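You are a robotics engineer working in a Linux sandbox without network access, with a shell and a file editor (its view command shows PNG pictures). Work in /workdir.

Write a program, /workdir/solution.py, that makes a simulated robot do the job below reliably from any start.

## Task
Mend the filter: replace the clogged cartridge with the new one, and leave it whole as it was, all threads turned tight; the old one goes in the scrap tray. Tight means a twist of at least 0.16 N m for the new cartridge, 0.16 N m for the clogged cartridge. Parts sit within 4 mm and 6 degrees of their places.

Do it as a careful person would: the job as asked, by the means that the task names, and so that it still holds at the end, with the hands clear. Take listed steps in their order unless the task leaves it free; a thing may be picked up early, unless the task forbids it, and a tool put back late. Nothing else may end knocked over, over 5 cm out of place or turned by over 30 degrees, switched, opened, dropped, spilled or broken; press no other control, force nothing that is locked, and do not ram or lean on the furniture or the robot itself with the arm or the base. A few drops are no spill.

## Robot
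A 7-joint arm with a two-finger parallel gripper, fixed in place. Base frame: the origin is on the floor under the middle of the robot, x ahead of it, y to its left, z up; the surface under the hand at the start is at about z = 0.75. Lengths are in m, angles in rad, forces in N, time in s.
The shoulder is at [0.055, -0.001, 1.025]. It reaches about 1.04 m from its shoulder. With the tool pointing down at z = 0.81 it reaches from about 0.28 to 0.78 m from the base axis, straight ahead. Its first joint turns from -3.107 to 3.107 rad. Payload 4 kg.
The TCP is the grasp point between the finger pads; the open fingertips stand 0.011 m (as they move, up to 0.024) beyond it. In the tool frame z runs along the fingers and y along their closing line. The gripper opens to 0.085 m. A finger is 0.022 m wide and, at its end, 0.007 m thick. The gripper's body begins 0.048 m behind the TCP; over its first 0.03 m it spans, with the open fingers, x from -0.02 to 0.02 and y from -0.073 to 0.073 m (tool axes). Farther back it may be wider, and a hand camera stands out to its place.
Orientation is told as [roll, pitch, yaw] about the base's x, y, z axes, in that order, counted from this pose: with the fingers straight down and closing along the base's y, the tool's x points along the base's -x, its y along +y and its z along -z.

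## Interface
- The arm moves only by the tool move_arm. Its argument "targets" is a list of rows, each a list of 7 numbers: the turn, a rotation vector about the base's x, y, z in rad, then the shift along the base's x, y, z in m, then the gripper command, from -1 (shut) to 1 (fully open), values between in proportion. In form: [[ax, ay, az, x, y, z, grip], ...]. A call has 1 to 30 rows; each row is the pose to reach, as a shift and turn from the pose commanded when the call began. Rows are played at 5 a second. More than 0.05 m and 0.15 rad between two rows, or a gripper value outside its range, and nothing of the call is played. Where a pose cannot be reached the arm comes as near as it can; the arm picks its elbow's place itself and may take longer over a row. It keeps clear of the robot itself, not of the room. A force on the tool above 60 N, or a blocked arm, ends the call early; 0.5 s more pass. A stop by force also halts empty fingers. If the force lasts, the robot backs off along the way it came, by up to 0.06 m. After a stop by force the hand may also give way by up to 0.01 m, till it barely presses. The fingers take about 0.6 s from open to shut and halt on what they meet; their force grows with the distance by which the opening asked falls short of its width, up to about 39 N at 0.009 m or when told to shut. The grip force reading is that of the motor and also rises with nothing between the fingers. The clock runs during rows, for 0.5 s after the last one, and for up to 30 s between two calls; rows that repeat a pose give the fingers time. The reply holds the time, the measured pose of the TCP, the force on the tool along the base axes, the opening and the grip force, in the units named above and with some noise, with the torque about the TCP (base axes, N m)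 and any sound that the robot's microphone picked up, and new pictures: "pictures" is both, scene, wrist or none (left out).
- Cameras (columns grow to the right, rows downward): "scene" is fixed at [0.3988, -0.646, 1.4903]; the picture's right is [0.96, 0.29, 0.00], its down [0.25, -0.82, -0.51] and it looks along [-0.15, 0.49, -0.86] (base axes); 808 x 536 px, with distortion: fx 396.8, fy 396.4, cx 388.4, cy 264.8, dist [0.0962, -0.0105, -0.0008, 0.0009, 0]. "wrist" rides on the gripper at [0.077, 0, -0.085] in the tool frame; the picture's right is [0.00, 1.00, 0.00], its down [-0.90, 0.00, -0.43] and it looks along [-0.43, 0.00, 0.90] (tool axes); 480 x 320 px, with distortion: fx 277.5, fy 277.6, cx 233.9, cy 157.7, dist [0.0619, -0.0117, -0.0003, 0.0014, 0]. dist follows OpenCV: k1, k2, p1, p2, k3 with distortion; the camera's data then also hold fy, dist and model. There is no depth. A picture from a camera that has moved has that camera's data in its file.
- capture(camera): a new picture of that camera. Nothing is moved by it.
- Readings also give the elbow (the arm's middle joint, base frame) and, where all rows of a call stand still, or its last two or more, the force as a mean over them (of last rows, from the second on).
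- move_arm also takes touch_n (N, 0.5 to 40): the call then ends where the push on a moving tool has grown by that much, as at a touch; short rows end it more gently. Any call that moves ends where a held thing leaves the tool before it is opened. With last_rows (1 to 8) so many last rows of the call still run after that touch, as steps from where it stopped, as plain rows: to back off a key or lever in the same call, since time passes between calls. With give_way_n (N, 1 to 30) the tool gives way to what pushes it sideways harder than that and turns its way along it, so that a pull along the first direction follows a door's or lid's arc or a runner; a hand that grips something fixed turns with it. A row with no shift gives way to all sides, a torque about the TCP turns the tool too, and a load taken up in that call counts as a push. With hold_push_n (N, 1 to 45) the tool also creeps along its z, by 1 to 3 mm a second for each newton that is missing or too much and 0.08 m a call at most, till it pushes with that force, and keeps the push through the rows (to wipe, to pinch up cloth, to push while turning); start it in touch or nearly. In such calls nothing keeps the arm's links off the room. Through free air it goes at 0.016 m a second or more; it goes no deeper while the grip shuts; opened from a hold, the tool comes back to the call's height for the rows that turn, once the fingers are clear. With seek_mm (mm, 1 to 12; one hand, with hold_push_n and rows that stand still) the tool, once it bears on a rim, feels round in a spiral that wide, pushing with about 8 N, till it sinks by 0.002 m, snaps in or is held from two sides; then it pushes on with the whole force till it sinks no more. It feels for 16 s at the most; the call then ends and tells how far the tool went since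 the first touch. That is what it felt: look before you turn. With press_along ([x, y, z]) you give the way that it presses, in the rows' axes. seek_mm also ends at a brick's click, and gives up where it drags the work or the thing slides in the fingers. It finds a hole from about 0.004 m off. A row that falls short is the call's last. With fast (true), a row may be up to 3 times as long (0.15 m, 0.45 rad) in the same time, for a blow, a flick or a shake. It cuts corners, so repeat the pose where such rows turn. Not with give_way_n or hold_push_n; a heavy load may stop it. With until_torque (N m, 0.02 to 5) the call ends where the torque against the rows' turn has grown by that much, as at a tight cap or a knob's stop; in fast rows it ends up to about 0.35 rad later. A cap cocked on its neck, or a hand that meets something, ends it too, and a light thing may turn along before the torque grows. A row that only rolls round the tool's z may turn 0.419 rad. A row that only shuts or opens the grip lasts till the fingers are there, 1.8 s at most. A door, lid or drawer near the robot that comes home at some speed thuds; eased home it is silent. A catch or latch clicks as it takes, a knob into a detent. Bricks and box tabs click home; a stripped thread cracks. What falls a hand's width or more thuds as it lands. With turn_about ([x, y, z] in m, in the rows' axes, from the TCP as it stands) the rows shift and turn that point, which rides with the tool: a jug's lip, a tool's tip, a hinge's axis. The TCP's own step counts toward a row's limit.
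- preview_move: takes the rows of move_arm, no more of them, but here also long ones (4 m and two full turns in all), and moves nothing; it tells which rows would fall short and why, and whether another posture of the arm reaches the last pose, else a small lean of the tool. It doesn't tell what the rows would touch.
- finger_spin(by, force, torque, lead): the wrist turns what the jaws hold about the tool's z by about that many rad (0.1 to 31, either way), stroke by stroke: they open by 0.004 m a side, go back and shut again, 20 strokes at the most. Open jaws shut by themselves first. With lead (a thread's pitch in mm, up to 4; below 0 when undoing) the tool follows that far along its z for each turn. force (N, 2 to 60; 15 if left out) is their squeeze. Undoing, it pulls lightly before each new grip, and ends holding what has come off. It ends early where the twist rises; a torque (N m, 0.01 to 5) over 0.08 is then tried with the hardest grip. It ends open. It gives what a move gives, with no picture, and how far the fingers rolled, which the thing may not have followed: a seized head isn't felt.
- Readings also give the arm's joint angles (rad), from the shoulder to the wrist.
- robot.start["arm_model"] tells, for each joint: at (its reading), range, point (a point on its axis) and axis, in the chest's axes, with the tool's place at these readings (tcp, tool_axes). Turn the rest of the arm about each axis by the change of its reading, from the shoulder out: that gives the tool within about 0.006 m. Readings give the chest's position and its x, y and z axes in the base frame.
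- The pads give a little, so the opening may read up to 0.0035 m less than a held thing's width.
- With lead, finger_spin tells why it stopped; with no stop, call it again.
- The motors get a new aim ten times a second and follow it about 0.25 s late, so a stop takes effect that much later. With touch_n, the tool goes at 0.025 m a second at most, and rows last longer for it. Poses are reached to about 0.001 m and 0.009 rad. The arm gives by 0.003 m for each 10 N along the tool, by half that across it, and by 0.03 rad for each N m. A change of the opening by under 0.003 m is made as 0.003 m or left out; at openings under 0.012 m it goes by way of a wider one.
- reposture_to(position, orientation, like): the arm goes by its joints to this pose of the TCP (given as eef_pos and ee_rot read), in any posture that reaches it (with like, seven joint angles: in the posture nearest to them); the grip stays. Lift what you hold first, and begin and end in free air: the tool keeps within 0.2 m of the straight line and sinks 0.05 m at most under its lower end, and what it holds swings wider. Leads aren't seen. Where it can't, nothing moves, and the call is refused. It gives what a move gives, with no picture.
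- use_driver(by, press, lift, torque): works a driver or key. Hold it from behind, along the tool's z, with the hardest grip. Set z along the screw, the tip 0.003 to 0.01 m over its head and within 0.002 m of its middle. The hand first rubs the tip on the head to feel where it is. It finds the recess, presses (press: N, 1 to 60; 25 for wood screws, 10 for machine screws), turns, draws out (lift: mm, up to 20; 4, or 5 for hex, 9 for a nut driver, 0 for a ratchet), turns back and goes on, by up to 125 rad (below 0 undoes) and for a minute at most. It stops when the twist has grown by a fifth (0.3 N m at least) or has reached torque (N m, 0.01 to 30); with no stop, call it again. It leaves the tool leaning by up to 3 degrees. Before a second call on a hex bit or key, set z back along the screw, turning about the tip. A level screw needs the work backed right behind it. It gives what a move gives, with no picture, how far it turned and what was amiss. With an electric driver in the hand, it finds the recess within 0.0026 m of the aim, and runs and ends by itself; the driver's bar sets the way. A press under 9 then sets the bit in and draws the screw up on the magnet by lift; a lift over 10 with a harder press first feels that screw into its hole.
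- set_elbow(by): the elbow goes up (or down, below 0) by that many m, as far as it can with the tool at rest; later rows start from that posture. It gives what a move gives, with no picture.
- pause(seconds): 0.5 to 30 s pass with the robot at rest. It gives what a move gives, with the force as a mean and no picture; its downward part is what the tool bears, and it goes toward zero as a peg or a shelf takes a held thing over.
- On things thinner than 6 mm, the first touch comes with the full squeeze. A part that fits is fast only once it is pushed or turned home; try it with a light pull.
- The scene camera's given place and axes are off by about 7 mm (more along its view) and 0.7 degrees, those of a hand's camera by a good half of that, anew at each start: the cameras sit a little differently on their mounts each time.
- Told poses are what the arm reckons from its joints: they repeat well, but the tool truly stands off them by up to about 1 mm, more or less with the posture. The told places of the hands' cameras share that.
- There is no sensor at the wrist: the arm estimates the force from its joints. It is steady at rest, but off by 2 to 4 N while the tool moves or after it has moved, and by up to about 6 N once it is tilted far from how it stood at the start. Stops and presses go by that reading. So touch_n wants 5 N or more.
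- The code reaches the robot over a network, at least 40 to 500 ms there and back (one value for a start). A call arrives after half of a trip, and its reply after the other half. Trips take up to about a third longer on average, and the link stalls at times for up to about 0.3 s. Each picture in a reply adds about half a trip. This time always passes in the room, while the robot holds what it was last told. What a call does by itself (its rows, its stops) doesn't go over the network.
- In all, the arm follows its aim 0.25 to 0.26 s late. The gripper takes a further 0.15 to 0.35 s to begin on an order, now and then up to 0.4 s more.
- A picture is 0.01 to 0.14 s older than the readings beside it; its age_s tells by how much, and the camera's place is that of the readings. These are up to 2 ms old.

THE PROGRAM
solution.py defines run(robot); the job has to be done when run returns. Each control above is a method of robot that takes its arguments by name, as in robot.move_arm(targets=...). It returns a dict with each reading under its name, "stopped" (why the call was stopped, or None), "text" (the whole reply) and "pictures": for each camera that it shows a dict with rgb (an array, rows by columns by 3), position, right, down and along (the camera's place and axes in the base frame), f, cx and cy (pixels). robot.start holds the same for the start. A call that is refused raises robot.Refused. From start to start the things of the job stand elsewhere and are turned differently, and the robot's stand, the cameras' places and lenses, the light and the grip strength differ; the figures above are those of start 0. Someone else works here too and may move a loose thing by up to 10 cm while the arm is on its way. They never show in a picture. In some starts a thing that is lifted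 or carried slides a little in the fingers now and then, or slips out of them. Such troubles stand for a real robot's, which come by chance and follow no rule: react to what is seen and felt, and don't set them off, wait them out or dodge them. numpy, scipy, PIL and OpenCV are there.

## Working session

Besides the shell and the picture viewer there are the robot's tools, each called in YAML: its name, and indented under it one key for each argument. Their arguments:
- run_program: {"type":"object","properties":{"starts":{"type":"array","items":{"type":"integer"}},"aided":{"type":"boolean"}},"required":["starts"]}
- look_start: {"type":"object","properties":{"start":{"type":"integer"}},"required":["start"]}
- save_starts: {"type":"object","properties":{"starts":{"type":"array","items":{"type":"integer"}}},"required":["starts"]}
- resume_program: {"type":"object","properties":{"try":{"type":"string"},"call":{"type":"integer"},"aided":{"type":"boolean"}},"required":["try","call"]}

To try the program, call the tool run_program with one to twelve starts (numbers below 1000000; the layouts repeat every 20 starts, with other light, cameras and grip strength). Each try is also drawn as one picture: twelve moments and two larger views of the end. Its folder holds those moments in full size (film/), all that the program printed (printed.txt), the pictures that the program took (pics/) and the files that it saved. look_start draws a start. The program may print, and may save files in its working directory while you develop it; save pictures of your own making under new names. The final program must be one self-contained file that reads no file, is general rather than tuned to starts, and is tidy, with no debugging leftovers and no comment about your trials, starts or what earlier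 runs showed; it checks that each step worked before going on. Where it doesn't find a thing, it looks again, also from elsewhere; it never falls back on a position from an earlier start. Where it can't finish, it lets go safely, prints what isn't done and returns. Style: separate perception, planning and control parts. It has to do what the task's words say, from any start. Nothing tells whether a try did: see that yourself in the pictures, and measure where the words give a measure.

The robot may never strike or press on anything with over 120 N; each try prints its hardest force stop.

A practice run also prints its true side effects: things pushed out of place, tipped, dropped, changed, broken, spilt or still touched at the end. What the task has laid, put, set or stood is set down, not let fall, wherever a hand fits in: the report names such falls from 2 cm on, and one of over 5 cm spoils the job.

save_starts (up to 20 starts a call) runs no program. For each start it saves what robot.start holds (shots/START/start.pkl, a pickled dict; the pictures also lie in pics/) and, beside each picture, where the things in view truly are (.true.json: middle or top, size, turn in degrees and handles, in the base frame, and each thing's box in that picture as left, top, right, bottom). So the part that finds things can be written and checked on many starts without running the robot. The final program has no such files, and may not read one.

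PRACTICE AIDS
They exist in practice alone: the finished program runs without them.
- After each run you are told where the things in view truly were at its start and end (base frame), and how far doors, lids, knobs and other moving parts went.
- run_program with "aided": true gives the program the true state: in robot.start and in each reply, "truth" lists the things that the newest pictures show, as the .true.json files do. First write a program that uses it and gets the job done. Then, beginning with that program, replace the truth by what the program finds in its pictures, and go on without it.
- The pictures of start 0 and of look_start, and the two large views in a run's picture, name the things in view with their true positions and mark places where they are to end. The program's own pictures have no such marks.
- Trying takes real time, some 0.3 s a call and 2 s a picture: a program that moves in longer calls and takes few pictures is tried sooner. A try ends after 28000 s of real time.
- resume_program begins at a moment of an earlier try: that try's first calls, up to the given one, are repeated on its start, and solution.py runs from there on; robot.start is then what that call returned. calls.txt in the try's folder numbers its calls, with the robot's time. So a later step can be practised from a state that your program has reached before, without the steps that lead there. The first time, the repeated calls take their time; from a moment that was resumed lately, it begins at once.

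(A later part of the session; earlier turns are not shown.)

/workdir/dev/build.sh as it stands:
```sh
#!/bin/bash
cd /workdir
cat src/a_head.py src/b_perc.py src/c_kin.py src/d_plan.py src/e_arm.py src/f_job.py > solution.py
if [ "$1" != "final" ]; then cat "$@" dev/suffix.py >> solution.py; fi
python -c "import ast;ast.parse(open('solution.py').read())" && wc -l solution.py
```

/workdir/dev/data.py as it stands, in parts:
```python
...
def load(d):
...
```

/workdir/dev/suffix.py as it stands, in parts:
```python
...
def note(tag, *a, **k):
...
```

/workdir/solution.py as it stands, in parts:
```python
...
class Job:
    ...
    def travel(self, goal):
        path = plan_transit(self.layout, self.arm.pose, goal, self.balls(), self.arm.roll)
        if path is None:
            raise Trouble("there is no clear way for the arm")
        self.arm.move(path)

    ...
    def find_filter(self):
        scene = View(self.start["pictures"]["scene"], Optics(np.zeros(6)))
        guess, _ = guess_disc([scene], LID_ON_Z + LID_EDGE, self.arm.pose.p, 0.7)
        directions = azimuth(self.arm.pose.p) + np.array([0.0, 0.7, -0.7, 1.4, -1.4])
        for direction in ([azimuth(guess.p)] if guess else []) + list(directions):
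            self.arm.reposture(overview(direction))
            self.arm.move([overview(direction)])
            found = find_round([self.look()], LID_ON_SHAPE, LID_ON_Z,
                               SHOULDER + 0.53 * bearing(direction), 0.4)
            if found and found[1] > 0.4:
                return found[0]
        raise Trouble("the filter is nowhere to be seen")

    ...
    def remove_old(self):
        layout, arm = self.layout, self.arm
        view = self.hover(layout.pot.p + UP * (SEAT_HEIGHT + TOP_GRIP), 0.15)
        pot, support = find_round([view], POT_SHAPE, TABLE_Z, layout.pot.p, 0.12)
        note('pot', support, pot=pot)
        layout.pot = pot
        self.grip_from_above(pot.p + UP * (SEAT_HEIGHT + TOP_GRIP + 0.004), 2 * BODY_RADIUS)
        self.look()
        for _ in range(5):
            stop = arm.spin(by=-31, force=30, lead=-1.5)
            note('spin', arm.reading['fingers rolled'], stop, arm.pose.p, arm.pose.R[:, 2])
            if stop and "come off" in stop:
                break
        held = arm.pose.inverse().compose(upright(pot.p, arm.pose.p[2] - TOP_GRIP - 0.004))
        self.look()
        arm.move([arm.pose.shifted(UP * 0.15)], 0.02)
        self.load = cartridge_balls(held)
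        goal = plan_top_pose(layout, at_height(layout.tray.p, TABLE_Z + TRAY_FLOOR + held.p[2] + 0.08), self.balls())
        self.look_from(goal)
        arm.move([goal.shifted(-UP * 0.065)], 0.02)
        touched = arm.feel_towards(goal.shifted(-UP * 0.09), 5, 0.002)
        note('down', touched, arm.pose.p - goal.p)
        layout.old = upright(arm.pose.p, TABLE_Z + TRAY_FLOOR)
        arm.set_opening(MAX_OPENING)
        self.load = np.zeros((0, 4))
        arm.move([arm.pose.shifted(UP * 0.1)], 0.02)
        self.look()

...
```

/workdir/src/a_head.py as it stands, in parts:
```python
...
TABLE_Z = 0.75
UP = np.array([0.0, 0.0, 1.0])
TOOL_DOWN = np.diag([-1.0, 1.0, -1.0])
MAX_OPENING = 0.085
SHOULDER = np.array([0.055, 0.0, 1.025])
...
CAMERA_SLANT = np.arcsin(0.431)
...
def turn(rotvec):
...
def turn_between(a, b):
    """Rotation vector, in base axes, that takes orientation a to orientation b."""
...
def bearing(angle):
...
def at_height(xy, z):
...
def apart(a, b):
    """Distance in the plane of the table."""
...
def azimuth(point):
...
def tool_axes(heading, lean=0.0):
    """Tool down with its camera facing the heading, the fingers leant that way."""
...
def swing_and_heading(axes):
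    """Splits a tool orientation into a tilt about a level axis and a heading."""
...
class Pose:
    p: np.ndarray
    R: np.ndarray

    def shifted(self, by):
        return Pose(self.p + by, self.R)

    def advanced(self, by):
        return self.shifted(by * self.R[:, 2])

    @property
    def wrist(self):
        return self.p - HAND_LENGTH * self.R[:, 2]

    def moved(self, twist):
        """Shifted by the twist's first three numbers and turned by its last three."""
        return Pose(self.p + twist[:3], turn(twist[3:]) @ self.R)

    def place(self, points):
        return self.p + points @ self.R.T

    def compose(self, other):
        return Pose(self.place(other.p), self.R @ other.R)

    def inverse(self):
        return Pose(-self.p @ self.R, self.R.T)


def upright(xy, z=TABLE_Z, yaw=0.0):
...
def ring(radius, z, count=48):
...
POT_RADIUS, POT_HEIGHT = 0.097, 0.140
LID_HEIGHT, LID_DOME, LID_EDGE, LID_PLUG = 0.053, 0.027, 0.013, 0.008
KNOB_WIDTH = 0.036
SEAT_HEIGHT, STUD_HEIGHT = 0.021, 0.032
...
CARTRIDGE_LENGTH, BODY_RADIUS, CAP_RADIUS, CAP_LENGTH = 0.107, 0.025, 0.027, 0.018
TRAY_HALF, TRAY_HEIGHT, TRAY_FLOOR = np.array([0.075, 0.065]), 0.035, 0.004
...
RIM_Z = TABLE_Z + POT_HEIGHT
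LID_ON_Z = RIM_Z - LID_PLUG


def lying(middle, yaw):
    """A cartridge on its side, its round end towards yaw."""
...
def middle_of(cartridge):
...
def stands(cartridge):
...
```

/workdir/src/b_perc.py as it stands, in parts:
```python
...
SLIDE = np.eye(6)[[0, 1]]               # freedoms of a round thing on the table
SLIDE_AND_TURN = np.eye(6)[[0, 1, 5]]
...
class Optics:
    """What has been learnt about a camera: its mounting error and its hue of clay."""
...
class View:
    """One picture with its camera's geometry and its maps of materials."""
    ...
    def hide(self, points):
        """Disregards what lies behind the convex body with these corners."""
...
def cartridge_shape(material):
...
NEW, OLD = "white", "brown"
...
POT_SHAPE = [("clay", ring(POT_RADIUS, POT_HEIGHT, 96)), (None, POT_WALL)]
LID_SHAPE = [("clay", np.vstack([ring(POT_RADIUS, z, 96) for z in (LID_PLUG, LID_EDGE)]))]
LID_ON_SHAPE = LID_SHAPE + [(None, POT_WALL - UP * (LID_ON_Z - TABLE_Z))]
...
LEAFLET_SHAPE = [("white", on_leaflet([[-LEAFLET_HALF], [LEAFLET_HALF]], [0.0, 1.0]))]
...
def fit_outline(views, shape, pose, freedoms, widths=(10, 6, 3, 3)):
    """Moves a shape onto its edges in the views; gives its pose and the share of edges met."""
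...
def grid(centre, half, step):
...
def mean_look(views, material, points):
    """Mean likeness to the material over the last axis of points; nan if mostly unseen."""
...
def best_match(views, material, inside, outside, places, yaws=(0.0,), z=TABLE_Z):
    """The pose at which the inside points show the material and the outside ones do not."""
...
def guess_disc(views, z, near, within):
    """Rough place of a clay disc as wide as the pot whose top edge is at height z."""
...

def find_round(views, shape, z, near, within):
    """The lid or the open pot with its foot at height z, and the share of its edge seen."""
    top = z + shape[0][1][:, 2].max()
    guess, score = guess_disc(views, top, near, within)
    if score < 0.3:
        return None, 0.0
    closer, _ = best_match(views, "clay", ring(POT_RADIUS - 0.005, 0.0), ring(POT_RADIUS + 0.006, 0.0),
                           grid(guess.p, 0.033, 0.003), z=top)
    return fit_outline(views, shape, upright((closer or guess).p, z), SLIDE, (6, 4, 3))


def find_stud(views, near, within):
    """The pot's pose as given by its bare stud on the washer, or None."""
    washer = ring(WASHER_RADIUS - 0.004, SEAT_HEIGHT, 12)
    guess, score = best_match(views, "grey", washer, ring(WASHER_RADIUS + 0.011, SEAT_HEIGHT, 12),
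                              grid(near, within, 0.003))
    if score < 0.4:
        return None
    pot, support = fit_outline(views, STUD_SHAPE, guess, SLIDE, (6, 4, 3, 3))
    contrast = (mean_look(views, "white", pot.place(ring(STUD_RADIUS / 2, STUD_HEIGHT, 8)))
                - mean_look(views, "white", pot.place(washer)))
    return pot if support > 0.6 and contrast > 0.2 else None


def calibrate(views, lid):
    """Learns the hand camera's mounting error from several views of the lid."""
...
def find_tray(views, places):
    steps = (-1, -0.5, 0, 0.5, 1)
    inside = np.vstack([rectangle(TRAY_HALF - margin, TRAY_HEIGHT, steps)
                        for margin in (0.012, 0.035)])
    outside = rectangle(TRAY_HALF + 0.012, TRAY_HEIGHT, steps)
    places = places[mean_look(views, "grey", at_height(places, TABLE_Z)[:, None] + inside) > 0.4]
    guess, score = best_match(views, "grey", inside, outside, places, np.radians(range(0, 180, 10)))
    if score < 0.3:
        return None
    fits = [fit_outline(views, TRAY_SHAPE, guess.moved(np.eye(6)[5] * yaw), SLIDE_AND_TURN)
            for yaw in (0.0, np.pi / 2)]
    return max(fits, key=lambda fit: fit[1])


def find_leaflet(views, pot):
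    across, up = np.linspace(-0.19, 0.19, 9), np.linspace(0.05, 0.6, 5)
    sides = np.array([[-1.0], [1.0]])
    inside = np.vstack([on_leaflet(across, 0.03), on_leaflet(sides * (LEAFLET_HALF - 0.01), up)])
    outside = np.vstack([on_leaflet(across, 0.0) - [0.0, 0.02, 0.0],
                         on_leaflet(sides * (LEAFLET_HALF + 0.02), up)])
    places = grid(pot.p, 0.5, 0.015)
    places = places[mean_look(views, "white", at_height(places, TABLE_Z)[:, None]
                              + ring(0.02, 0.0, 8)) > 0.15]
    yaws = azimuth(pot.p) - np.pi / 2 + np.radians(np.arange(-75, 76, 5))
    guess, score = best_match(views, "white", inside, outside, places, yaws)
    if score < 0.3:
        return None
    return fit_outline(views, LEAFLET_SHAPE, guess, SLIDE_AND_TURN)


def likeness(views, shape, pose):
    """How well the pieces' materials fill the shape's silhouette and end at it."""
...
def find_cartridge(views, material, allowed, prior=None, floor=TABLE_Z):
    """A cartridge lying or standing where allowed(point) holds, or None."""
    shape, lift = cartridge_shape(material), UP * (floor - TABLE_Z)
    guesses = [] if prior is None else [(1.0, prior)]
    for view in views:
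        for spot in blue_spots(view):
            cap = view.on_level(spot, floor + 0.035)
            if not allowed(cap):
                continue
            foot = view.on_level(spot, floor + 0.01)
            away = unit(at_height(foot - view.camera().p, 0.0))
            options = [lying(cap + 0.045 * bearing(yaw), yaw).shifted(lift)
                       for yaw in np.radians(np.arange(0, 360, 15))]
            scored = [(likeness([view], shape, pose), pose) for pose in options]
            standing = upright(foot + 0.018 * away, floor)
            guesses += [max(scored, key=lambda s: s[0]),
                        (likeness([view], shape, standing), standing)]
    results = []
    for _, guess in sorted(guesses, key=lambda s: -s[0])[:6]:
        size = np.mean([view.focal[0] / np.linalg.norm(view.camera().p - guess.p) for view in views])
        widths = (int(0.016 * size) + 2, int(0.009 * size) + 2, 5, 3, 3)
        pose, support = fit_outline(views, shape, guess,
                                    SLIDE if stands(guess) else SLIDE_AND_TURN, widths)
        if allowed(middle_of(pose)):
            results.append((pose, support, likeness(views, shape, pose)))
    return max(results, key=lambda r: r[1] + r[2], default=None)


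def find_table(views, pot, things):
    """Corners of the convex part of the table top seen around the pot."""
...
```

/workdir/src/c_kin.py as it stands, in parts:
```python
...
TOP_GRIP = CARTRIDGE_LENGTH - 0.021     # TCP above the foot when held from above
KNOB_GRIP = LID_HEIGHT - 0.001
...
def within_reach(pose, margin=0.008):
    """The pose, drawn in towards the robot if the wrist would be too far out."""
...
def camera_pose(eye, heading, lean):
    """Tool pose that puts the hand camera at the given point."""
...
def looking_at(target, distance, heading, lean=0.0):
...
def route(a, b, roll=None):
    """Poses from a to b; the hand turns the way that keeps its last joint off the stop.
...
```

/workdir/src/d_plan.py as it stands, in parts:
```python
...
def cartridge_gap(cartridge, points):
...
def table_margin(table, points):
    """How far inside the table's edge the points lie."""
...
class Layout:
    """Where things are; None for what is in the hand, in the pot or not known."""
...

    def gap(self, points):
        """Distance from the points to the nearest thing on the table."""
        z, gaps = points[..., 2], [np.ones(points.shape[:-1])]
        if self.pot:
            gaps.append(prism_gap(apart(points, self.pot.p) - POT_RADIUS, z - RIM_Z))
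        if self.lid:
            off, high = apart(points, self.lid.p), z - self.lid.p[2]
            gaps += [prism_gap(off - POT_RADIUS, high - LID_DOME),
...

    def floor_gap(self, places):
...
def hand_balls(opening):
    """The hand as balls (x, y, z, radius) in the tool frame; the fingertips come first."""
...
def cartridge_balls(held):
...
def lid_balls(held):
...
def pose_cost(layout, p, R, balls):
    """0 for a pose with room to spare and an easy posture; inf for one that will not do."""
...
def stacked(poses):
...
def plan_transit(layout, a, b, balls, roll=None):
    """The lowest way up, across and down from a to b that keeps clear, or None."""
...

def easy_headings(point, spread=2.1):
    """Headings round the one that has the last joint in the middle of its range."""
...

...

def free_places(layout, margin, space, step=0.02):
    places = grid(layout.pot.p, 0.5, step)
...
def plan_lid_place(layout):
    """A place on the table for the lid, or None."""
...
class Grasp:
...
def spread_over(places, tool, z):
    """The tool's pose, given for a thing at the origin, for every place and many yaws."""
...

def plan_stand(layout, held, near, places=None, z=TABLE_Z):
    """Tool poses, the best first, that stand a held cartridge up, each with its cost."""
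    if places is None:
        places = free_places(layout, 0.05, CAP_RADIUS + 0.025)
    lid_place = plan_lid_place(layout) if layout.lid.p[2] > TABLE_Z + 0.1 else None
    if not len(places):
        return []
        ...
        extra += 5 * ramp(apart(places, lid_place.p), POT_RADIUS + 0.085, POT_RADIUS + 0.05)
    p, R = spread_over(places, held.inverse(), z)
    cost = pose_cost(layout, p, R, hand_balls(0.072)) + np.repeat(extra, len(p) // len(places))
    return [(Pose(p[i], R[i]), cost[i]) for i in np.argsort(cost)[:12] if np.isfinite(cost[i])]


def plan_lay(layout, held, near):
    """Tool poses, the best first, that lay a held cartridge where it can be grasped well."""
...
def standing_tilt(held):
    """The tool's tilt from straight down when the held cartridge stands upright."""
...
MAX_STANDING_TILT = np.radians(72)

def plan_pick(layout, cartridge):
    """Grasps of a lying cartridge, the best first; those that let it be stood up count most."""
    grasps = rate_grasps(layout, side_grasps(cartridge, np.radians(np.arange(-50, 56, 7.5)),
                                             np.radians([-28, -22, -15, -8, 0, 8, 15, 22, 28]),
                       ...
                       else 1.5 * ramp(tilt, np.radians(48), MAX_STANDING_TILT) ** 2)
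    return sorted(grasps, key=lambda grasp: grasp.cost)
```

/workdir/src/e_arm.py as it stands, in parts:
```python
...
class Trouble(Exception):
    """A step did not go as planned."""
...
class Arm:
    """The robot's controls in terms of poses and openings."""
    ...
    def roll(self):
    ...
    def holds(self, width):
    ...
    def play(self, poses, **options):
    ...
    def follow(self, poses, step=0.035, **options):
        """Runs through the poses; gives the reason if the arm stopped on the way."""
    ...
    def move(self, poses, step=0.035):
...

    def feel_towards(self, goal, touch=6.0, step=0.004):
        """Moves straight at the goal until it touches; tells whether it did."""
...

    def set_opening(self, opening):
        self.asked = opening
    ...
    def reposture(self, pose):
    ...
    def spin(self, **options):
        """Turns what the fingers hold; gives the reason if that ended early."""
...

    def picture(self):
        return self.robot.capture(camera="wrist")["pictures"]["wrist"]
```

```bash
cd /workdir && python - <<'EOF'
s=open('src/a_head.py').read()
s=s.replace("LID_ON_Z = RIM_Z - LID_PLUG\n","""LID_ON_Z = RIM_Z - LID_PLUG
SEAT_Z = TABLE_Z + SEAT_HEIGHT
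THREAD_LENGTH, THREAD_PITCH = 0.005, 0.0015
""")
s+='''

def yaw_of(direction):
    return np.arctan2(direction[1], direction[0])


def settled(pose, floor=TABLE_Z):
    """How a part comes to rest when it is let go in this pose just over a floor."""
    if stands(pose):
        return upright(pose.p, floor, yaw_of(pose.R[:, 0]))
    return lying(middle_of(pose), yaw_of(pose.R[:, 2])).shifted(UP * (floor - TABLE_Z))
'''
open('src/a_head.py','w').write(s)

s=open('src/b_perc.py').read()
old=s[s.index('def find_round('):s.index('def find_stud(')]
new='''def find_round(views, shape, z, near, within, least=0.55):
    """The lid or the open pot with its foot at height z, or None."""
    top = z + shape[0][1][:, 2].max()
    guess, score = guess_disc(views, top, near, within)
    if score < 0.3:
        return None
    closer, _ = best_match(views, "clay", ring(POT_RADIUS - 0.005, 0.0), ring(POT_RADIUS + 0.006, 0.0),
                           grid(guess.p, 0.033, 0.003), z=top)
    pose, support = fit_outline(views, shape, upright((closer or guess).p, z), SLIDE, (6, 4, 3))
    note('round', support, **{'pot' if shape is POT_SHAPE else 'lid': pose})
    return pose if support > least else None


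def looks_covered(view, pot):
    """Whether clay is seen all along the line where a cartridge would stand in the pot."""
    heights = np.linspace(SEAT_HEIGHT, SEAT_HEIGHT + CARTRIDGE_LENGTH, 8)
    clay = mean_look([view], "clay", pot.place(np.array([ring(0.008, z, 8) for z in heights])))
    note('covered', np.sort(clay))
    return np.sort(np.nan_to_num(clay))[0] > 0.4


'''
s=s.replace(old,new)
s=s.replace('''    return max(fits, key=lambda fit: fit[1])
''','''    tray, support = max(fits, key=lambda fit: fit[1])
    note('tray', support, tray=tray)
    return tray if support > 0.4 else None
''')
s=s.replace('''    return fit_outline(views, LEAFLET_SHAPE, guess, SLIDE_AND_TURN)
''','''    leaflet, support = fit_outline(views, LEAFLET_SHAPE, guess, SLIDE_AND_TURN)
    note('leaflet', support)
    return leaflet if support > 0.35 else None
''')
s=s.replace('''        if allowed(middle_of(pose)):
            results.append((pose, support, likeness(views, shape, pose)))
    return max(results, key=lambda r: r[1] + r[2], default=None)
''','''        if allowed(middle_of(pose)) and support > 0.5:
            results.append((support + likeness(views, shape, pose), pose))
    score, pose = max(results, key=lambda result: result[0], default=(0.0, None))
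    note('cartridge', score, **{'cart' if material == NEW else 'old': pose})
    return pose if score > 0.9 else None


def find_held(view, shape, held):
    """The pose in the tool frame of a thing in the fingers, or None."""
    x, y, z = view.tool.R.T
    freedoms = np.array([[*x, 0, 0, 0], [*y, 0, 0, 0], [*z, 0, 0, 0], [0, 0, 0, *y]])
    pose, support = fit_outline([view], shape, view.tool.compose(held), freedoms, (24, 14, 8, 4, 3))
    note('held', support, pose.p - view.tool.compose(held).p, **{'lid' if shape is LID_SHAPE else 'cart' if shape[-1][0] == NEW else 'old': pose})
    return view.tool.inverse().compose(pose) if support > 0.55 else None
''')
s=s.replace('''    return pot if support > 0.6 and contrast''','''    note('stud', score, support, contrast, pot=pot)
    return pot if support > 0.6 and contrast''')
open('src/b_perc.py','w').write(s)

s=open('src/d_plan.py').read()
old=s[s.index('def easy_headings('):s.index('def free_places(')]
new='''def plan_heading(layout, points, balls, roll=0.0):
    """A heading for the tool, pointing down, that serves at all of the points.

    Of the good ones, it is that which brings the last joint nearest to the given roll.
    """
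    offsets = np.linspace(-2.1, 2.1, 15)
    headings = azimuth(np.mean(points, axis=0)) + np.pi + offsets
    cost = 0.05 * np.abs(offsets - roll)
    for point in points:
        poses = [within_reach(Pose(point, tool_axes(heading))) for heading in headings]
        cost += np.minimum(pose_cost(layout, *stacked(poses), balls), 100.0)
    return headings[cost.argmin()]


'''
s=s.replace(old,new)
s=s.replace('''    lid_place = plan_lid_place(layout) if layout.lid.p[2] > TABLE_Z + 0.1 else None
''','''    lid_place = plan_lid_place(layout) if layout.closed else None
''')
s=s.replace('''def plan_stand(layout, held, near, places=None, z=TABLE_Z):
    """Tool poses, the best first, that stand a held cartridge up, each with its cost."""
    if places is None:
        places = free_places(layout, 0.05, CAP_RADIUS + 0.025)
''','''def best_poses(p, R, cost):
    return [Pose(p[i], R[i]) for i in np.argsort(cost)[:30] if np.isfinite(cost[i])]


def plan_stand(layout, held, near):
    """Tool poses, the best first, that stand a held cartridge on the table."""
    places = free_places(layout, 0.05, CAP_RADIUS + 0.025)
''')
s=s.replace("p, R = spread_over(places, held.inverse(), z)","p, R = spread_over(places, held.inverse(), TABLE_Z)")
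s=s.replace("    return [(Pose(p[i], R[i]), cost[i]) for i in np.argsort(cost)[:12] if np.isfinite(cost[i])]\n","    return best_poses(p, R, cost)\n")
s=s.replace('''    def gap(self, points):
''','''    @property
    def closed(self):
        return self.lid is not None and self.lid.p[2] > TABLE_Z + POT_HEIGHT / 2

    def gap(self, points):
''')
s=s.replace('''def plan_pick(layout, cartridge):
    """Grasps of a lying cartridge, the best first; those that let it be stood up count most."""
''','''def plan_pick(layout, cartridge, failed):
    """Grasps of a lying cartridge, the best first.

    Those that let it be stood up are preferred, those like the failed tool poses avoided.
    """
''')
s=s.replace('''    return sorted(grasps, key''','''        grasp.cost += 3 * sum(np.linalg.norm(turn_between(tool.R, grasp.tool.R)) < 0.25
                              and apart(tool.p, grasp.tool.p) < 0.03 for tool in failed)
    return sorted(grasps, key''')
open('src/d_plan.py','w').write(s)

s=open('src/e_arm.py').read()
old=s[s.index('    def feel_towards('):s.index('    def set_opening(')]
new='''    def feel_towards(self, goal, expected=0.0, touch=6.0):
        """Moves straight at the goal until it touches; gives the distance left.

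        A touch that comes sooner than expected is felt for again, to rule out a false one.
        """
        left = np.linalg.norm(goal.p - self.pose.p)
        for _ in range(4):
            stop = self.follow([goal], 0.004, touch_n=touch)
            before, left = left, np.linalg.norm(goal.p - self.pose.p)
            if not stop or left < expected + 0.003 or before - left < 0.002:
                break
        return left

'''
s=s.replace(old,new)
s=s.replace('''    def picture(self):''','''    def weight(self):
        """The downward force on the tool at rest."""
        self.play([self.pose] * 4)
        return -self.reading.get("mean force", self.reading["force"])[2]

    def picture(self):''')
open('src/e_arm.py','w').write(s)
EOF
cat > src/f_job.py <<'EOF'


OVERVIEWS = ((0.0, 0.40, 0.05), (0.38, 0.52, -0.05), (0.0, 0.55, -0.3), (-0.45, 0.55, -0.15))
WIDTHS = {"lid": KNOB_WIDTH, "new": 2 * BODY_RADIUS, "old": 2 * BODY_RADIUS}
MATERIALS = {"new": NEW, "old": OLD}
TIGHTENING = 0.23


def overview(direction, aside=0.0, radius=0.40, lean=0.05):
    eye = at_height(SHOULDER + radius * bearing(direction + aside), 1.33)
    return within_reach(camera_pose(eye, direction + aside + np.pi, lean - CAMERA_SLANT))


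def need(found, complaint):
    if found is None:
        raise Trouble(complaint)
    return found


@dataclass
class Load:
    """What the fingers hold: its name in the layout and its pose in the tool frame."""
    name: str
    held: Pose

    @property
    def shape(self):
        if self.name == "lid":
            return LID_SHAPE
        cap, body = cartridge_shape(MATERIALS[self.name])
        return [body] if standing_tilt(self.held) < 0.4 else [cap, body]

    @property
    def balls(self):
        return lid_balls(self.held) if self.name == "lid" else cartridge_balls(self.held)


class Handler:
    """Looking, moving, taking and setting down, with what is known of the table."""

    def __init__(self, robot):
        self.arm, self.scene = Arm(robot), robot.start["pictures"]["scene"]
        self.optics, self.layout = Optics(np.zeros(6)), Layout()
        self.load = None

    def balls(self):
        return np.vstack([hand_balls(self.arm.width)] + ([self.load.balls] if self.load else []))

    def way_to(self, goal):
        return plan_transit(self.layout, self.arm.pose, goal, self.balls(), self.arm.roll)

    def travel(self, goal):
        self.arm.move(need(self.way_to(goal), "there is no clear way for the arm"))

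    def hover(self, point, heading):
        self.travel(within_reach(Pose(point, tool_axes(heading))))

    def rise(self, by):
        self.arm.move([within_reach(self.arm.pose.shifted(UP * by), 0.0)], 0.015)

    def look(self, past_load=True):
        view = View(self.arm.picture(), self.optics, self.arm.pose, self.arm.width)
        if self.load and past_load:
            pose = self.arm.pose.compose(self.load.held)
            view.hide(pose.place(np.vstack([ring(0.031, z) for z in (-0.005, CARTRIDGE_LENGTH)])))
        return view

    def look_around(self):
        views = []
        for stance in OVERVIEWS:
            self.travel(overview(azimuth(self.layout.pot.p), *stance))
            views.append(self.look())
        return views

    def check_load(self):
        """Looks how the load sits in the fingers."""
        if not self.arm.holds(WIDTHS[self.load.name]):
            raise Trouble(f"the {self.load.name} has left the fingers")
        held = find_held(self.look(past_load=False), self.load.shape, self.load.held)
        self.load.held = held or self.load.held

    def take(self, name, tool, held):
        arm = self.arm
        arm.move([tool.advanced(-0.04)], 0.015)
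        left = arm.feel_towards(tool, touch=8.0)
        note('take', left)
        if left > 0.004:
            raise Trouble("something is in the way of the fingers")
        arm.set_opening(0.0)
        if not arm.holds(WIDTHS[name]):
            raise Trouble("the fingers did not close on the part")
        self.load = Load(name, held)
        setattr(self.layout, name, None)

    def take_from_above(self, name, part, grip):
        tool = Pose(part.p + UP * grip, tool_axes(swing_and_heading(self.arm.pose.R)[1]))
        self.take(name, tool, tool.inverse().compose(part))

    def lower_onto(self, z):
        """Lowers the load until it bears; gives how far above height z its lowest point then is."""
        arm = self.arm
        left = arm.feel_towards(arm.pose.shifted(-UP * (self.lowest() - z + 0.012)), 0.012)
        note('down', left - 0.012)
        if left < 0.002 or not arm.holds(WIDTHS[self.load.name]):
            raise Trouble("the load found nothing to bear on")
        return left - 0.012

    def lowest(self):
        pose = self.arm.pose.compose(self.load.held)
        return min(pose.place(corners)[:, 2].min() for _, corners in (
            [(None, ring(0.08, 0.0))] if self.load.name == "lid" else cartridge_shape(NEW)))

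    def release(self, floor=TABLE_Z):
        arm = self.arm
        setattr(self.layout, self.load.name, settled(arm.pose.compose(self.load.held), floor))
        self.load = None
        arm.set_opening(0.072)
        arm.move([within_reach(arm.pose.advanced(-0.06), 0.0)], 0.015)

    def set_down(self, goals, floor=TABLE_Z):
        """Sets the load down at the first of the tool poses to which there is a way."""
        arm, planned = self.arm, self.load.held
        ways = (self.way_to(goal.shifted(UP * 0.03)) for goal in goals)
        arm.move(need(next((way for way in ways if way), None), "there is no place to set it down"))
        self.check_load()
        if np.linalg.norm(turn_between(planned.R, self.load.held.R)) > 0.06:
            arm.move([arm.pose.compose(planned).compose(self.load.held.inverse())], 0.01)
        if self.lower_onto(floor) > 0.008:
            self.rise(0.02)
            raise Trouble("something lies where the load was to go")
        self.release(floor)

    def put_aside(self):
        """Sets the load on a free part of the table, upright if that can be done."""
        held, here = self.load.held, self.arm.pose
        if self.load.name == "lid":
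            place = need(plan_lid_place(self.layout), "there is no room for the lid")
            R = tool_axes(swing_and_heading(here.R)[1])
            self.set_down([Pose(place.p - R @ held.p, R)])
        else:
            goals = []
            if standing_tilt(held) < MAX_STANDING_TILT + 0.05:
                goals = plan_stand(self.layout, held, here.p)
            self.set_down(goals or plan_lay(self.layout, held, here.p))

    def recover(self):
        """Frees the hand, letting nothing fall, and lifts it clear."""
        arm = self.arm
        if self.load and not arm.holds(WIDTHS[self.load.name]):
            self.load = None
        if not self.load:
            arm.set_opening(max(0.072, arm.asked))
            arm.follow([within_reach(arm.pose.advanced(-0.05), 0.0)], 0.015)
        if self.layout.pot and apart(arm.pose.p, self.layout.pot.p) < POT_RADIUS:
            self.rise(max(RIM_Z + 0.12 - arm.pose.p[2], 0.0))
        if self.load:
            self.put_aside()
        else:
            self.rise(max(RIM_Z + 0.08 - arm.pose.p[2], 0.0))


class Job(Handler):
    """The steps of the repair; each looks how things stand, so it can be tried again."""

    def __init__(self, robot):
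        super().__init__(robot)
        self.failed_grasps = []
        self.lid_heading = None

    def find_filter(self):
        guess, _ = guess_disc([View(self.scene, Optics(np.zeros(6)))], LID_ON_Z + LID_EDGE,
                              self.arm.pose.p, 0.7)
        sweep = azimuth(self.arm.pose.p) + np.array([0.0, 0.7, -0.7, 1.4, -1.4])
        for direction in ([azimuth(guess.p)] if guess else []) + list(sweep):
            self.arm.reposture(overview(direction))
            self.arm.move([overview(direction)])
            lid = find_round([self.look()], LID_ON_SHAPE, LID_ON_Z,
                             SHOULDER + 0.53 * bearing(direction), 0.4, least=0.4)
            if lid:
                return lid
        raise Trouble("the filter is nowhere to be seen")

    def survey(self):
        arm, lid = self.arm, self.find_filter()
        direction = azimuth(lid.p)
        poses = [overview(direction, *stance) for stance in OVERVIEWS]
        poses += [within_reach(looking_at(lid.p + UP * LID_DOME, 0.21, direction + np.pi + side))
                  for side in (1.6, -1.6)]
        shots = []
        for pose in poses:
            arm.move(route(arm.pose, pose, arm.roll))
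            shots.append((arm.picture(), self.optics, arm.pose, arm.width))
        lid, support = calibrate([View(*shot) for shot in shots], lid)
        note('calib', support, self.optics.mount, lid=lid)
        if support < 0.7:
            raise Trouble("the views of the lid do not agree")
        views, pot = [View(*shot) for shot in shots[:len(OVERVIEWS)]], upright(lid.p)
        leaflet = find_leaflet(views, pot)
        things = [np.vstack([lid.place(LID_SHAPE[0][1]), pot.place(ring(0.08, 0.0))])]
        things += [leaflet.place(LEAFLET_SHAPE[0][1])] if leaflet else []
        self.layout = Layout(find_table(views, pot, things), pot, lid, leaflet=leaflet)
        self.spot_tray(views)
        self.spot_cartridge("new", views)

    def spot_tray(self, views):
        layout = replace(self.layout, tray=None, new=None, old=None)
        places = grid(layout.pot.p, 0.5, 0.012)
        places = places[(table_margin(layout.table, places) > 0.02) & (layout.floor_gap(places) > 0.04)]
        tray = find_tray(views, places)
        self.layout.tray = tray or self.layout.tray
        return tray

    def spot_cartridge(self, name, views):
        layout = self.layout
        other = layout.old if name == "new" else layout.new

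        def allowed(point):
            return (table_margin(layout.table, point) > -0.05 and apart(point, layout.pot.p) > 0.08
                    and (other is None or cartridge_gap(other, point) > 0.012))

        found = find_cartridge(views, MATERIALS[name], allowed, getattr(layout, name))
        setattr(layout, name, found or getattr(layout, name))
        return found

    def search(self, name):
        """Looks over the whole table for a cartridge."""
        views = self.look_around()
        self.spot_tray(views)
        return need(self.spot_cartridge(name, views), f"the {name} cartridge is not to be seen")

    def pick_up(self, name):
        """Takes a cartridge from the table, across if it lies and from above if it stands."""
        arm, layout = self.arm, self.layout
        for _ in range(5):
            planned = getattr(layout, name) or self.search(name)
            around = replace(layout, **{name: None})
            if stands(planned):
                grasp = top_grasp(around, planned)
            else:
                grasp = need(next(iter(plan_pick(around, planned, self.failed_grasps)), None),
                             f"there is no way to grasp the {name} cartridge")
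                note('grasp', grasp.cost, np.degrees(standing_tilt(grasp.held)), grasp.opening)
            self.failed_grasps.append(grasp.tool)
            arm.set_opening(grasp.opening)
            self.travel(within_reach(grasp.tool.advanced(-0.075), 0.0))
            seen = self.spot_cartridge(name, [self.look()])
            if seen and stands(seen) == stands(planned):
                tool = seen.compose(planned.inverse()).compose(grasp.tool)
                if (np.linalg.norm(tool.p - grasp.tool.p) < 0.006
                        and np.linalg.norm(turn_between(tool.R, grasp.tool.R)) < 0.07):
                    self.take(name, tool, grasp.held)
                    self.failed_grasps.pop()
                    self.rise(0.015)
                    return
            self.failed_grasps.pop()
            if not seen:
                self.search(name)
        raise Trouble(f"the {name} cartridge is never where it was seen")

    def stand_up(self, name="new"):
        for _ in range(4):
            if stands(getattr(self.layout, name) or self.search(name)):
                return
            self.pick_up(name)
            self.check_load()
            self.put_aside()
        raise Trouble(f"the {name} cartridge could not be stood up")

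    def take_upright(self, name):
        for _ in range(3):
            self.stand_up(name)
            self.pick_up(name)
            if standing_tilt(self.load.held) < 0.1:
                return
            self.put_aside()
        raise Trouble(f"the {name} cartridge does not stay upright")

    def spot_lid(self, views, near, within):
        layout = self.layout
        lid = None
        if apart(near, layout.pot.p) < within and looks_covered(views[0], layout.pot):
            lid = find_round(views, LID_ON_SHAPE, LID_ON_Z, layout.pot.p, 0.13)
        elif not layout.closed:
            for view in views:
                view.hide(layout.pot.place(np.vstack([POT_SHAPE[0][1], ring(0.08, 0.0)])))
            lid = find_round(views, LID_SHAPE, TABLE_Z, near, within)
        if lid:
            layout.lid = Pose(lid.p, layout.lid.R if layout.lid else lid.R)
        return lid

    def take_lid(self, heading):
        layout = self.layout
        self.arm.set_opening(MAX_OPENING)
        for _ in range(4):
            expected = layout.lid
            if expected:
                self.hover(expected.p + UP * (KNOB_GRIP + 0.09), heading)
            if not (expected and self.spot_lid([self.look()], expected.p, 0.13)):
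                layout.lid = None
                need(self.spot_lid(self.look_around(), layout.pot.p, 0.5), "the lid is not to be seen")
            elif apart(layout.lid.p, expected.p) < 0.01:
                self.take_from_above("lid", layout.lid, KNOB_GRIP)
                self.rise(0.025)
                return
        raise Trouble("the lid is never where it was seen")

    def open_filter(self):
        layout = self.layout
        if layout.lid is None:
            need(self.spot_lid(self.look_around(), layout.pot.p, 0.5), "the lid is not to be seen")
        if layout.closed:
            place = need(plan_lid_place(layout), "there is no room for the lid")
            self.lid_heading = plan_heading(replace(layout, lid=None),
                                            [layout.lid.p + UP * KNOB_GRIP, place.p + UP * KNOB_GRIP],
                                            hand_balls(MAX_OPENING))
            self.take_lid(self.lid_heading)
            self.put_aside()

    def look_into_pot(self, roll=0.0):
        layout = self.layout
        for _ in range(3):
            expected = layout.pot
            self.hover(at_height(expected.p, RIM_Z + 0.115), azimuth(expected.p) + np.pi + roll)
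            view = self.look()
            layout.pot = need(find_round([view], POT_SHAPE, TABLE_Z, expected.p, 0.13), "the pot is not to be seen")
            if apart(layout.pot.p, expected.p) < 0.01:
                return view
        raise Trouble("the pot is never where it was seen")

    def on_stud(self, view, material):
        pot = self.layout.pot
        found = find_cartridge([view], material, lambda point: apart(point, pot.p) < 0.006,
                               upright(pot.p, SEAT_Z), SEAT_Z)
        return found if found and stands(found) else None

    def unscrew(self, old):
        arm = self.arm
        self.take_from_above("old", old, TOP_GRIP)
        load, self.load = self.load, None
        for _ in range(6):
            stop = arm.spin(by=-31, force=30, lead=-1000 * THREAD_PITCH)
            note('spin', arm.reading['fingers rolled'], stop, arm.pose.p)
            if stop and arm.holds(WIDTHS["old"]):
                self.load = load
                self.rise(RIM_Z + 0.025 + TOP_GRIP - arm.pose.p[2])
                return
        raise Trouble("the clogged cartridge does not come off")

    def remove_old(self):
        arm, layout = self.arm, self.layout
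        arm.set_opening(MAX_OPENING)
        view = self.look_into_pot()
        old = self.on_stud(view, OLD)
        if old:
            self.unscrew(old)
        else:
            need(find_stud([view], layout.pot.p, 0.02), "something lies in the pot")
            if self.in_tray(self.search("old")):
                return
            self.take_upright("old")
        for _ in range(4):
            expected = layout.tray or need(self.spot_tray(self.look_around()), "the tray is not to be seen")
            point = expected.p + UP * (TRAY_FLOOR + TOP_GRIP)
            heading = plan_heading(replace(layout, tray=None), [point], hand_balls(0.072))
            self.hover(point + UP * 0.09, heading)
            if not self.spot_tray([self.look()]):
                layout.tray = None
            elif apart(layout.tray.p, expected.p) < 0.015:
                break
        else:
            raise Trouble("the tray is never where it was seen")
        self.check_load()
        goal = Pose(at_height(layout.tray.p, point[2]), tool_axes(heading))
        arm.move([goal.shifted(UP * 0.05)], 0.015)
        if self.lower_onto(TABLE_Z + TRAY_FLOOR) > 0.012:
            raise Trouble("something lies in the tray")
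        self.release(TABLE_Z + TRAY_FLOOR)
        self.rise(0.03)
        if not self.in_tray(self.spot_cartridge("old", [self.look()])):
            raise Trouble("the clogged cartridge is not seen in the tray")

    def in_tray(self, cartridge):
        return cartridge and np.all(
            np.abs(self.layout.tray.inverse().place(middle_of(cartridge))[:2]) < TRAY_HALF - 0.02)

    def start_thread(self):
        """Lowers the held cartridge over the stud and turns it until it holds."""
        arm, layout = self.arm, self.layout
        heading = azimuth(layout.pot.p) + np.pi + 1.8
        above = at_height(layout.pot.p, RIM_Z + 0.025 + TOP_GRIP)
        self.hover(above - 0.03 * bearing(heading), heading)
        self.check_load()
        layout.pot = need(find_stud([self.look()], layout.pot.p, 0.12), "the stud is not to be seen")
        held, R = self.load.held, tool_axes(heading)
        foot = Pose(at_height(layout.pot.p, SEAT_Z + THREAD_LENGTH), R @ held.R)
        if standing_tilt(held) > 0.05:
            foot = Pose(foot.p, turn(swing_and_heading(foot.R @ TOOL_DOWN)[0] * -1) @ foot.R)
        goal = foot.compose(held.inverse())
        arm.move([within_reach(Pose(at_height(goal.p, above[2]), goal.R), 0.0), goal.shifted(UP * 0.07),
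                  goal.shifted(UP * 0.025)], 0.015)
        arm.feel_towards(goal.shifted(-UP * 0.008), 0.014)
        note('stud touch', arm.pose.p - goal.p)
        arm.play([arm.pose] * 6, hold_push_n=6)
        note('pushed', arm.pose.p - goal.p)
        if arm.pose.p[2] - goal.p[2] > 0.003:
            stop = arm.play([arm.pose] * 3, hold_push_n=8, seek_mm=7)
            note('seek', arm.pose.p - goal.p, stop)
        axis = arm.pose.compose(held)
        turns = [Pose(axis.p, turn(-UP * angle) @ axis.R).compose(held.inverse())
                 for angle in np.arange(0.3, 3.7, 0.3)]
        for half in (turns[:6], turns[6:]):
            sunk = arm.pose.p[2] - half[0].p[2]
            stop = arm.follow([pose.shifted(UP * sunk) for pose in half], hold_push_n=6)
            note('turned', arm.pose.p - goal.p, stop)
        z0 = arm.pose
        w0 = arm.weight()
        arm.follow([z0.shifted(UP * 0.004)], 0.001)
        w1 = arm.weight()
        note('pull', w0, w1, arm.pose.p - z0.p)
        arm.follow([z0], 0.001)
        if arm.pose.p[2] - goal.p[2] > 0.004:
            raise Trouble("the new cartridge does not take on its thread")
        self.load = None

    def fit_new(self):
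        arm, layout = self.arm, self.layout
        arm.set_opening(MAX_OPENING)
        view = self.look_into_pot()
        new = self.on_stud(view, NEW)
        if new:
            self.take_from_above("new", new, TOP_GRIP)
            self.load = None
        else:
            need(find_stud([view], layout.pot.p, 0.02), "something lies in the pot")
            self.take_upright("new")
            self.start_thread()
        for _ in range(5):
            stop = arm.spin(by=20, force=30, lead=1000 * THREAD_PITCH, torque=TIGHTENING)
            note('spin', arm.reading['fingers rolled'], stop, arm.pose.p)
            if stop:
                break
        if not (stop and "twist" in stop):
            raise Trouble("the new cartridge does not turn tight")
        arm.set_opening(0.072)
        self.rise(0.12)
        need(self.on_stud(self.look_into_pot(), NEW), "the new cartridge does not stand on its stud")

    def close_filter(self):
        arm, layout = self.arm, self.layout
        self.take_lid(self.lid_heading)
        R = tool_axes(self.lid_heading)
        self.travel(Pose(at_height(layout.pot.p, LID_ON_Z + 0.03) - R @ self.load.held.p, R))
        self.check_load()
        arm.move([Pose(at_height(layout.pot.p, LID_ON_Z + 0.025) - R @ self.load.held.p, R)], 0.01)
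        if self.lower_onto(LID_ON_Z) > 0.005:
            raise Trouble("the lid does not sink into the pot")
        self.release(LID_ON_Z)
        self.rise(0.03)
        lid = need(self.spot_lid([self.look()], layout.pot.p, 0.13), "the lid is not seen on the pot")
        note('final', lid.p - layout.pot.p)
        if apart(lid.p, layout.pot.p) > 0.003:
            raise Trouble("the lid does not sit in the middle")


def attempt(job, step, errors, tries=4):
    """Runs a step, freeing the hand and trying again after trouble; gives the last trouble."""
    for _ in range(tries):
        try:
            step()
            return None
        except errors as trouble:
            reason = trouble
            note('TROUBLE', trouble); print('TROUBLE', CALLS[0], trouble)
        try:
            job.recover()
        except errors as trouble:
            reason = trouble
            note('TROUBLE2', trouble); print('TROUBLE2', CALLS[0], trouble)
            if job.load:
                break
    return reason


def run(robot):
    job = Job(robot)
    steps = [("find the parts", job.survey),
             ("stand the new cartridge up", job.stand_up),
             ("take the lid off", job.open_filter),
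             ("put the clogged cartridge in the scrap tray", job.remove_old),
             ("screw the new cartridge on tight", job.fit_new),
             ("put the lid back", job.close_filter)]
    for index, (_, step) in enumerate(steps):
        trouble = attempt(job, step, (Trouble, robot.Refused), 2)
        if trouble:
            print(f"Not done: {'; '.join(name for name, _ in steps[index:])} ({trouble}).")
            return
    print("Done.")
EOF
cat >> src/d_plan.py <<'EOF'


def top_grasp(layout, cartridge):
    point = cartridge.p + UP * TOP_GRIP
    tool = Pose(point, tool_axes(plan_heading(layout, [point], hand_balls(MAX_OPENING), roll=0.9)))
    return Grasp(tool, MAX_OPENING, tool.inverse().compose(cartridge))
EOF
dev/build.sh /dev/null
```

```text
1665 solution.py
```

run_program:
  starts: [2,20]
  aided: true

```text
start 2: the program ran to its end; ended at 374 s after 105 calls; force stops 0; side effects: none; picture: runs/017_start2/film.png
truly, at the start (base frame, m): clay filter pot middle [0.599, -0.196, 0.82], turned -140.0 degrees; clay filter lid middle [0.599, -0.196, 0.908], turned -140.0 degrees; new cartridge middle [0.629, -0.487, 0.776], turned 174.0 degrees; scrap tray top [0.45, -0.486, 0.754], turned -83.0 degrees; scrap tray middle [0.45, -0.486, 0.767], turned -83.0 degrees
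truly, at the end (base frame, m): clay filter pot middle [0.598, -0.196, 0.82], turned -140.0 degrees; cartridge washer middle [0.598, -0.196, 0.768], turned -140.0 degrees; clay filter lid middle [0.459, -0.004, 0.776], turned -140.0 degrees; new cartridge middle [0.457, -0.313, 0.803], turned -166.0 degrees; clogged cartridge middle [0.658, -0.015, 0.803], turned -167.0 degrees; scrap tray top [0.45, -0.486, 0.754], turned -83.0 degrees; leaflet middle [0.882, -0.162, 0.883], turned -98.0 degrees; scrap tray middle [0.45, -0.486, 0.767], turned -83.0 degrees
TROUBLE 91 the arm did not get where it was sent (out of reach)
TROUBLE 101 something lies in the pot
Not done: put the clogged cartridge in the scrap tray; screw the new cartridge on tight; put the lid back (something lies in the pot).

start 20: the program ran to its end; ended at 374 s after 120 calls; force stops 0; side effects: none; picture: runs/017_start20/film.png
truly, at the start (base frame, m): clay filter pot middle [0.302, -0.512, 0.82], turned -135.0 degrees; clay filter lid middle [0.302, -0.512, 0.908], turned -135.0 degrees; new cartridge middle [0.133, -0.656, 0.776], turned 54.0 degrees; scrap tray top [0.032, -0.588, 0.754], turned -134.0 degrees; scrap tray middle [0.032, -0.588, 0.767], turned -134.0 degrees
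truly, at the end (base frame, m): clay filter pot middle [0.302, -0.512, 0.82], turned -134.0 degrees; cartridge washer middle [0.302, -0.512, 0.768], turned -134.0 degrees; clay filter lid middle [0.332, -0.283, 0.776], turned -135.0 degrees; new cartridge middle [0.121, -0.453, 0.803], turned -163.0 degrees; clogged cartridge middle [0.461, -0.413, 0.803], turned -89.0 degrees; scrap tray top [0.032, -0.588, 0.754], turned -134.0 degrees; leaflet middle [0.454, -0.703, 0.883], turned -130.0 degrees; scrap tray middle [0.032, -0.588, 0.767], turned -134.0 degrees
TROUBLE 107 the arm did not get where it was sent (out of reach)
TROUBLE 116 something lies in the pot
Not done: put the clogged cartridge in the scrap tray; screw the new cartridge on tight; put the lid back (something lies in the pot).
```

```bash
cd /workdir && cat runs/017_start20/notes.txt; sed -n '/TROUBLE/,$p' runs/017_start2/notes.txt;  python dev/lg.py runs/017_start2 80 93 | cut -c1-230; python - <<'EOF'
import pickle
L=pickle.load(open('runs/017_start2/log2.pkl','rb'))
for i in range(80,93): print(i,L[i][3].get('joint angles'),L[i][3].get('elbow'))
EOF
```

```text
3 round 0.948 lid_err[-2.4,-0.4]
16 calib 0.953 [-1.3,0.2,6.5,3.4,0.3,-2.6] lid_err[-0.4,-0.6]
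16 leaflet 0.753
16 tray 0.709 tray_err[2.5,-0.9]
16 cartridge 1.59 cart_err[-0.6,-1.4,0.0] tilt 92/92
16 grasp 4.57 74.4 0.064
19 cartridge 1.69 cart_err[-0.2,-0.7,0.0] tilt 92/92
21 take 0.000541
24 held 0.893 [-0.0,0.4,-0.8] cart_err[0.0,-0.4,-0.4] tilt 92/92
26 held 0.9 [-1.0,-0.8,-0.7] cart_err[-0.1,-0.9,0.5] tilt 90/92
27 down -0.000585
29 grasp 0.112 52 0.072
32 cartridge 1.73 cart_err[0.6,-0.4,0.0] tilt 92/92
32 grasp 0.17 52 0.072
35 cartridge 1.71 cart_err[1.3,-0.3,0.0] tilt 92/92
37 take 0.000748
40 held 0.912 [-1.1,-1.0,-0.8] cart_err[-0.1,-1.5,-0.8] tilt 92/92
43 held 0.912 [0.0,-1.8,-0.0] cart_err[0.7,-0.5,0.4] tilt 0/0
44 down 0.000518
49 covered [1000.0,1000.0,1000.0,1000.0,1000.0,1000.0,1000.0,1000.0]
49 round 1 lid_err[-0.5,-0.8]
51 take 0.000841
55 held 1 [-1.1,-0.6,-0.5] lid_err[-0.4,-0.4]
56 down 2.85e-06
61 round 0.903 pot_err[-0.7,-0.5]
61 cartridge 1.46 old_err[-0.4,-1.0,-0.5] tilt 0/0
63 take 0.000761
65 spin -12.8 None [302.1,-512.2,861.9]
66 spin -12.6 None [301.8,-511.8,866.2]
67 spin -3.14 it has come off its thread and is still held [301.3,-512.0,871.0]
107 TROUBLE the arm did not get where it was sent (out of reach)
110 held 0.905 [-0.7,-0.4,-6.3] old_err[-1.2,-0.6,-2.3] tilt 1/0
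111 down -0.00289
116 round 0.881 pot_err[-0.8,-0.5]
116 cartridge 0
116 stud 1 0 0.996 pot_err[0.2,-2.5]
116 TROUBLE something lies in the pot
91 TROUBLE the arm did not get where it was sent (out of reach)
94 held 0.763 [1.3,0.1,-11.0] old_err[-1.9,3.5,-5.3] tilt 5/1
96 down -0.00272
101 round 0.846 pot_err[0.2,0.8]
101 cartridge 0
101 stud 0.952 0 0.793 pot_err[4.2,-1.2]
101 TROUBLE something lies in the pot
80 hover/travel/move 23 time=338.6 p=[0.5335,-0.2757,1.0582] r=[0.047,-0.052,-1.182] f=[0.2,-1.0,-1.9] t=[0.23,0.31,0.05] gwidth=0.0487 gf=32.7 out of reach,approached as far as the arm can=row 1 (row 1: joint 6,7 at its end (1 is
81 hover/travel/move 23 time=339.3 p=[0.5326,-0.2758,1.0572] r=[0.047,-0.052,-1.192] f=[0.3,-0.8,-2.1] t=[0.24,0.29,0.05] gwidth=0.0487 gf=32.9 out of reach,approached as far as the arm can=row 1 (row 1: joint 6,7 at its end (1 is
82 hover/travel/move 23 time=340.1 p=[0.5316,-0.2761,1.058] r=[0.049,-0.052,-1.192] f=[0.7,-0.4,-2.0] t=[0.2,0.37,0.15] gwidth=0.0487 gf=32.8 out of reach,approached as far as the arm can=row 1 (row 1: joint 6,7 at its end (1 is a
83 hover/travel/move 23 time=340.8 p=[0.5307,-0.2765,1.0572] r=[0.047,-0.052,-1.199] f=[0.6,-0.4,-1.8] t=[0.19,0.34,0.18] gwidth=0.0487 gf=32.9 out of reach,approached as far as the arm can=row 1 (row 1: joint 6,7 at its end (1 is
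84 hover/travel/move 22 time=341.6 p=[0.5295,-0.2776,1.0566] r=[0.047,-0.061,-1.208] f=[0.6,-0.4,-2.0] t=[0.05,0.31,0.1] gwidth=0.0487 gf=32.5 out of reach,approached as far as the arm can=row 1 (row 1: joint 6,7 at its end (1 is 
85 hover/travel/move 22 time=342.4 p=[0.5287,-0.2779,1.0571] r=[0.047,-0.061,-1.208] f=[0.5,-0.3,-1.8] t=[0.09,0.3,0.02] gwidth=0.0487 gf=32.5 out of reach,approached as far as the arm can=row 1 (row 1: joint 6,7 at its end (1 is 
86 hover/travel/move 22 time=343.1 p=[0.5275,-0.2781,1.0565] r=[0.056,-0.061,-1.218] f=[-0.4,-0.2,-1.9] t=[0.24,0.03,-0.01] gwidth=0.0487 gf=32.8 out of reach,approached as far as the arm can=row 1 (row 1: joint 6,7 at its end (1 
87 hover/travel/move 22 time=343.9 p=[0.5266,-0.2796,1.0559] r=[0.056,-0.059,-1.227] f=[0.5,-0.5,-1.1] t=[0.2,0.15,0.16] gwidth=0.0487 gf=32.5 out of reach,approached as far as the arm can=row 1 (row 1: joint 6,7 at its end (1 is 
88 hover/travel/move 22 time=344.6 p=[0.5257,-0.2798,1.0557] r=[0.056,-0.061,-1.227] f=[0.3,-0.6,-1.0] t=[0.17,0.14,0.12] gwidth=0.0487 gf=32.6 out of reach,approached as far as the arm can=row 1 (row 1: joint 6,7 at its end (1 is
89 hover/travel/move 22 time=345.4 p=[0.5242,-0.2804,1.0552] r=[0.056,-0.061,-1.236] f=[0.8,-0.2,-1.4] t=[0.15,0.25,0.08] gwidth=0.0487 gf=32.1 out of reach,approached as far as the arm can=row 1 (row 1: joint 6,7 at its end (1 is
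90 hover/travel/move 28 time=346.1 p=[0.5235,-0.2809,1.0551] r=[0.054,-0.07,-1.244] f=[0.5,0.2,-1.3] t=[0.01,0.25,0.16] gwidth=0.0487 gf=32.6 out of reach,approached as far as the arm can=row 1 (row 1: joint 6,7 at its end (1 is a
91 hover/travel/move 27 time=346.9 p=[0.5217,-0.282,1.0542] r=[0.065,-0.07,-1.253] f=[0.1,0.2,-0.9] t=[0.18,0.22,0.22] gwidth=0.0487 gf=32.8 out of reach,approached as far as the arm can=row 1 (row 1: joint 6,7 at its end (1 is at
92 put_aside/set_down/move 25 time=352.6 p=[0.6264,-0.0768,1.0543] r=[-0.023,0.011,1.454] f=[0.6,-0.5,-1.6] t=[0.2,0.22,-0.01] gwidth=0.0487 gf=32.4
80 [0.033, 1.082, 1.948, 1.138, -1.29, 2.037, -3.061] [0.4341, -0.001, 1.2171]
81 [0.031, 1.093, 1.967, 1.141, -1.306, 2.051, -3.063] [0.437, -0.0019, 1.213]
82 [0.031, 1.091, 1.969, 1.145, -1.304, 2.051, -3.06] [0.4359, -0.0029, 1.2141]
83 [0.031, 1.093, 1.969, 1.148, -1.302, 2.049, -3.065] [0.4362, -0.002, 1.2131]
84 [0.038, 1.094, 1.976, 1.162, -1.299, 2.04, -3.065] [0.437, -0.0, 1.2121]
85 [0.038, 1.094, 1.976, 1.164, -1.297, 2.042, -3.061] [0.4371, 0.0001, 1.213]
86 [0.038, 1.093, 1.974, 1.175, -1.299, 2.039, -3.061] [0.4371, 0.0001, 1.213]
87 [0.031, 1.103, 1.993, 1.176, -1.314, 2.053, -3.063] [0.4388, -0.0031, 1.2091]
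88 [0.033, 1.103, 1.993, 1.182, -1.312, 2.051, -3.06] [0.4391, -0.0019, 1.2089]
89 [0.033, 1.105, 1.995, 1.185, -1.311, 2.051, -3.063] [0.4391, -0.0019, 1.2089]
90 [0.038, 1.107, 2.0, 1.197, -1.307, 2.042, -3.065] [0.4392, -0.0001, 1.208]
91 [0.04, 1.107, 2.0, 1.213, -1.309, 2.039, -3.061] [0.4392, -0.0001, 1.208]
92 [0.337, 0.833, 1.271, 0.962, -0.808, 1.752, -1.096] [0.3611, 0.095, 1.304]
```

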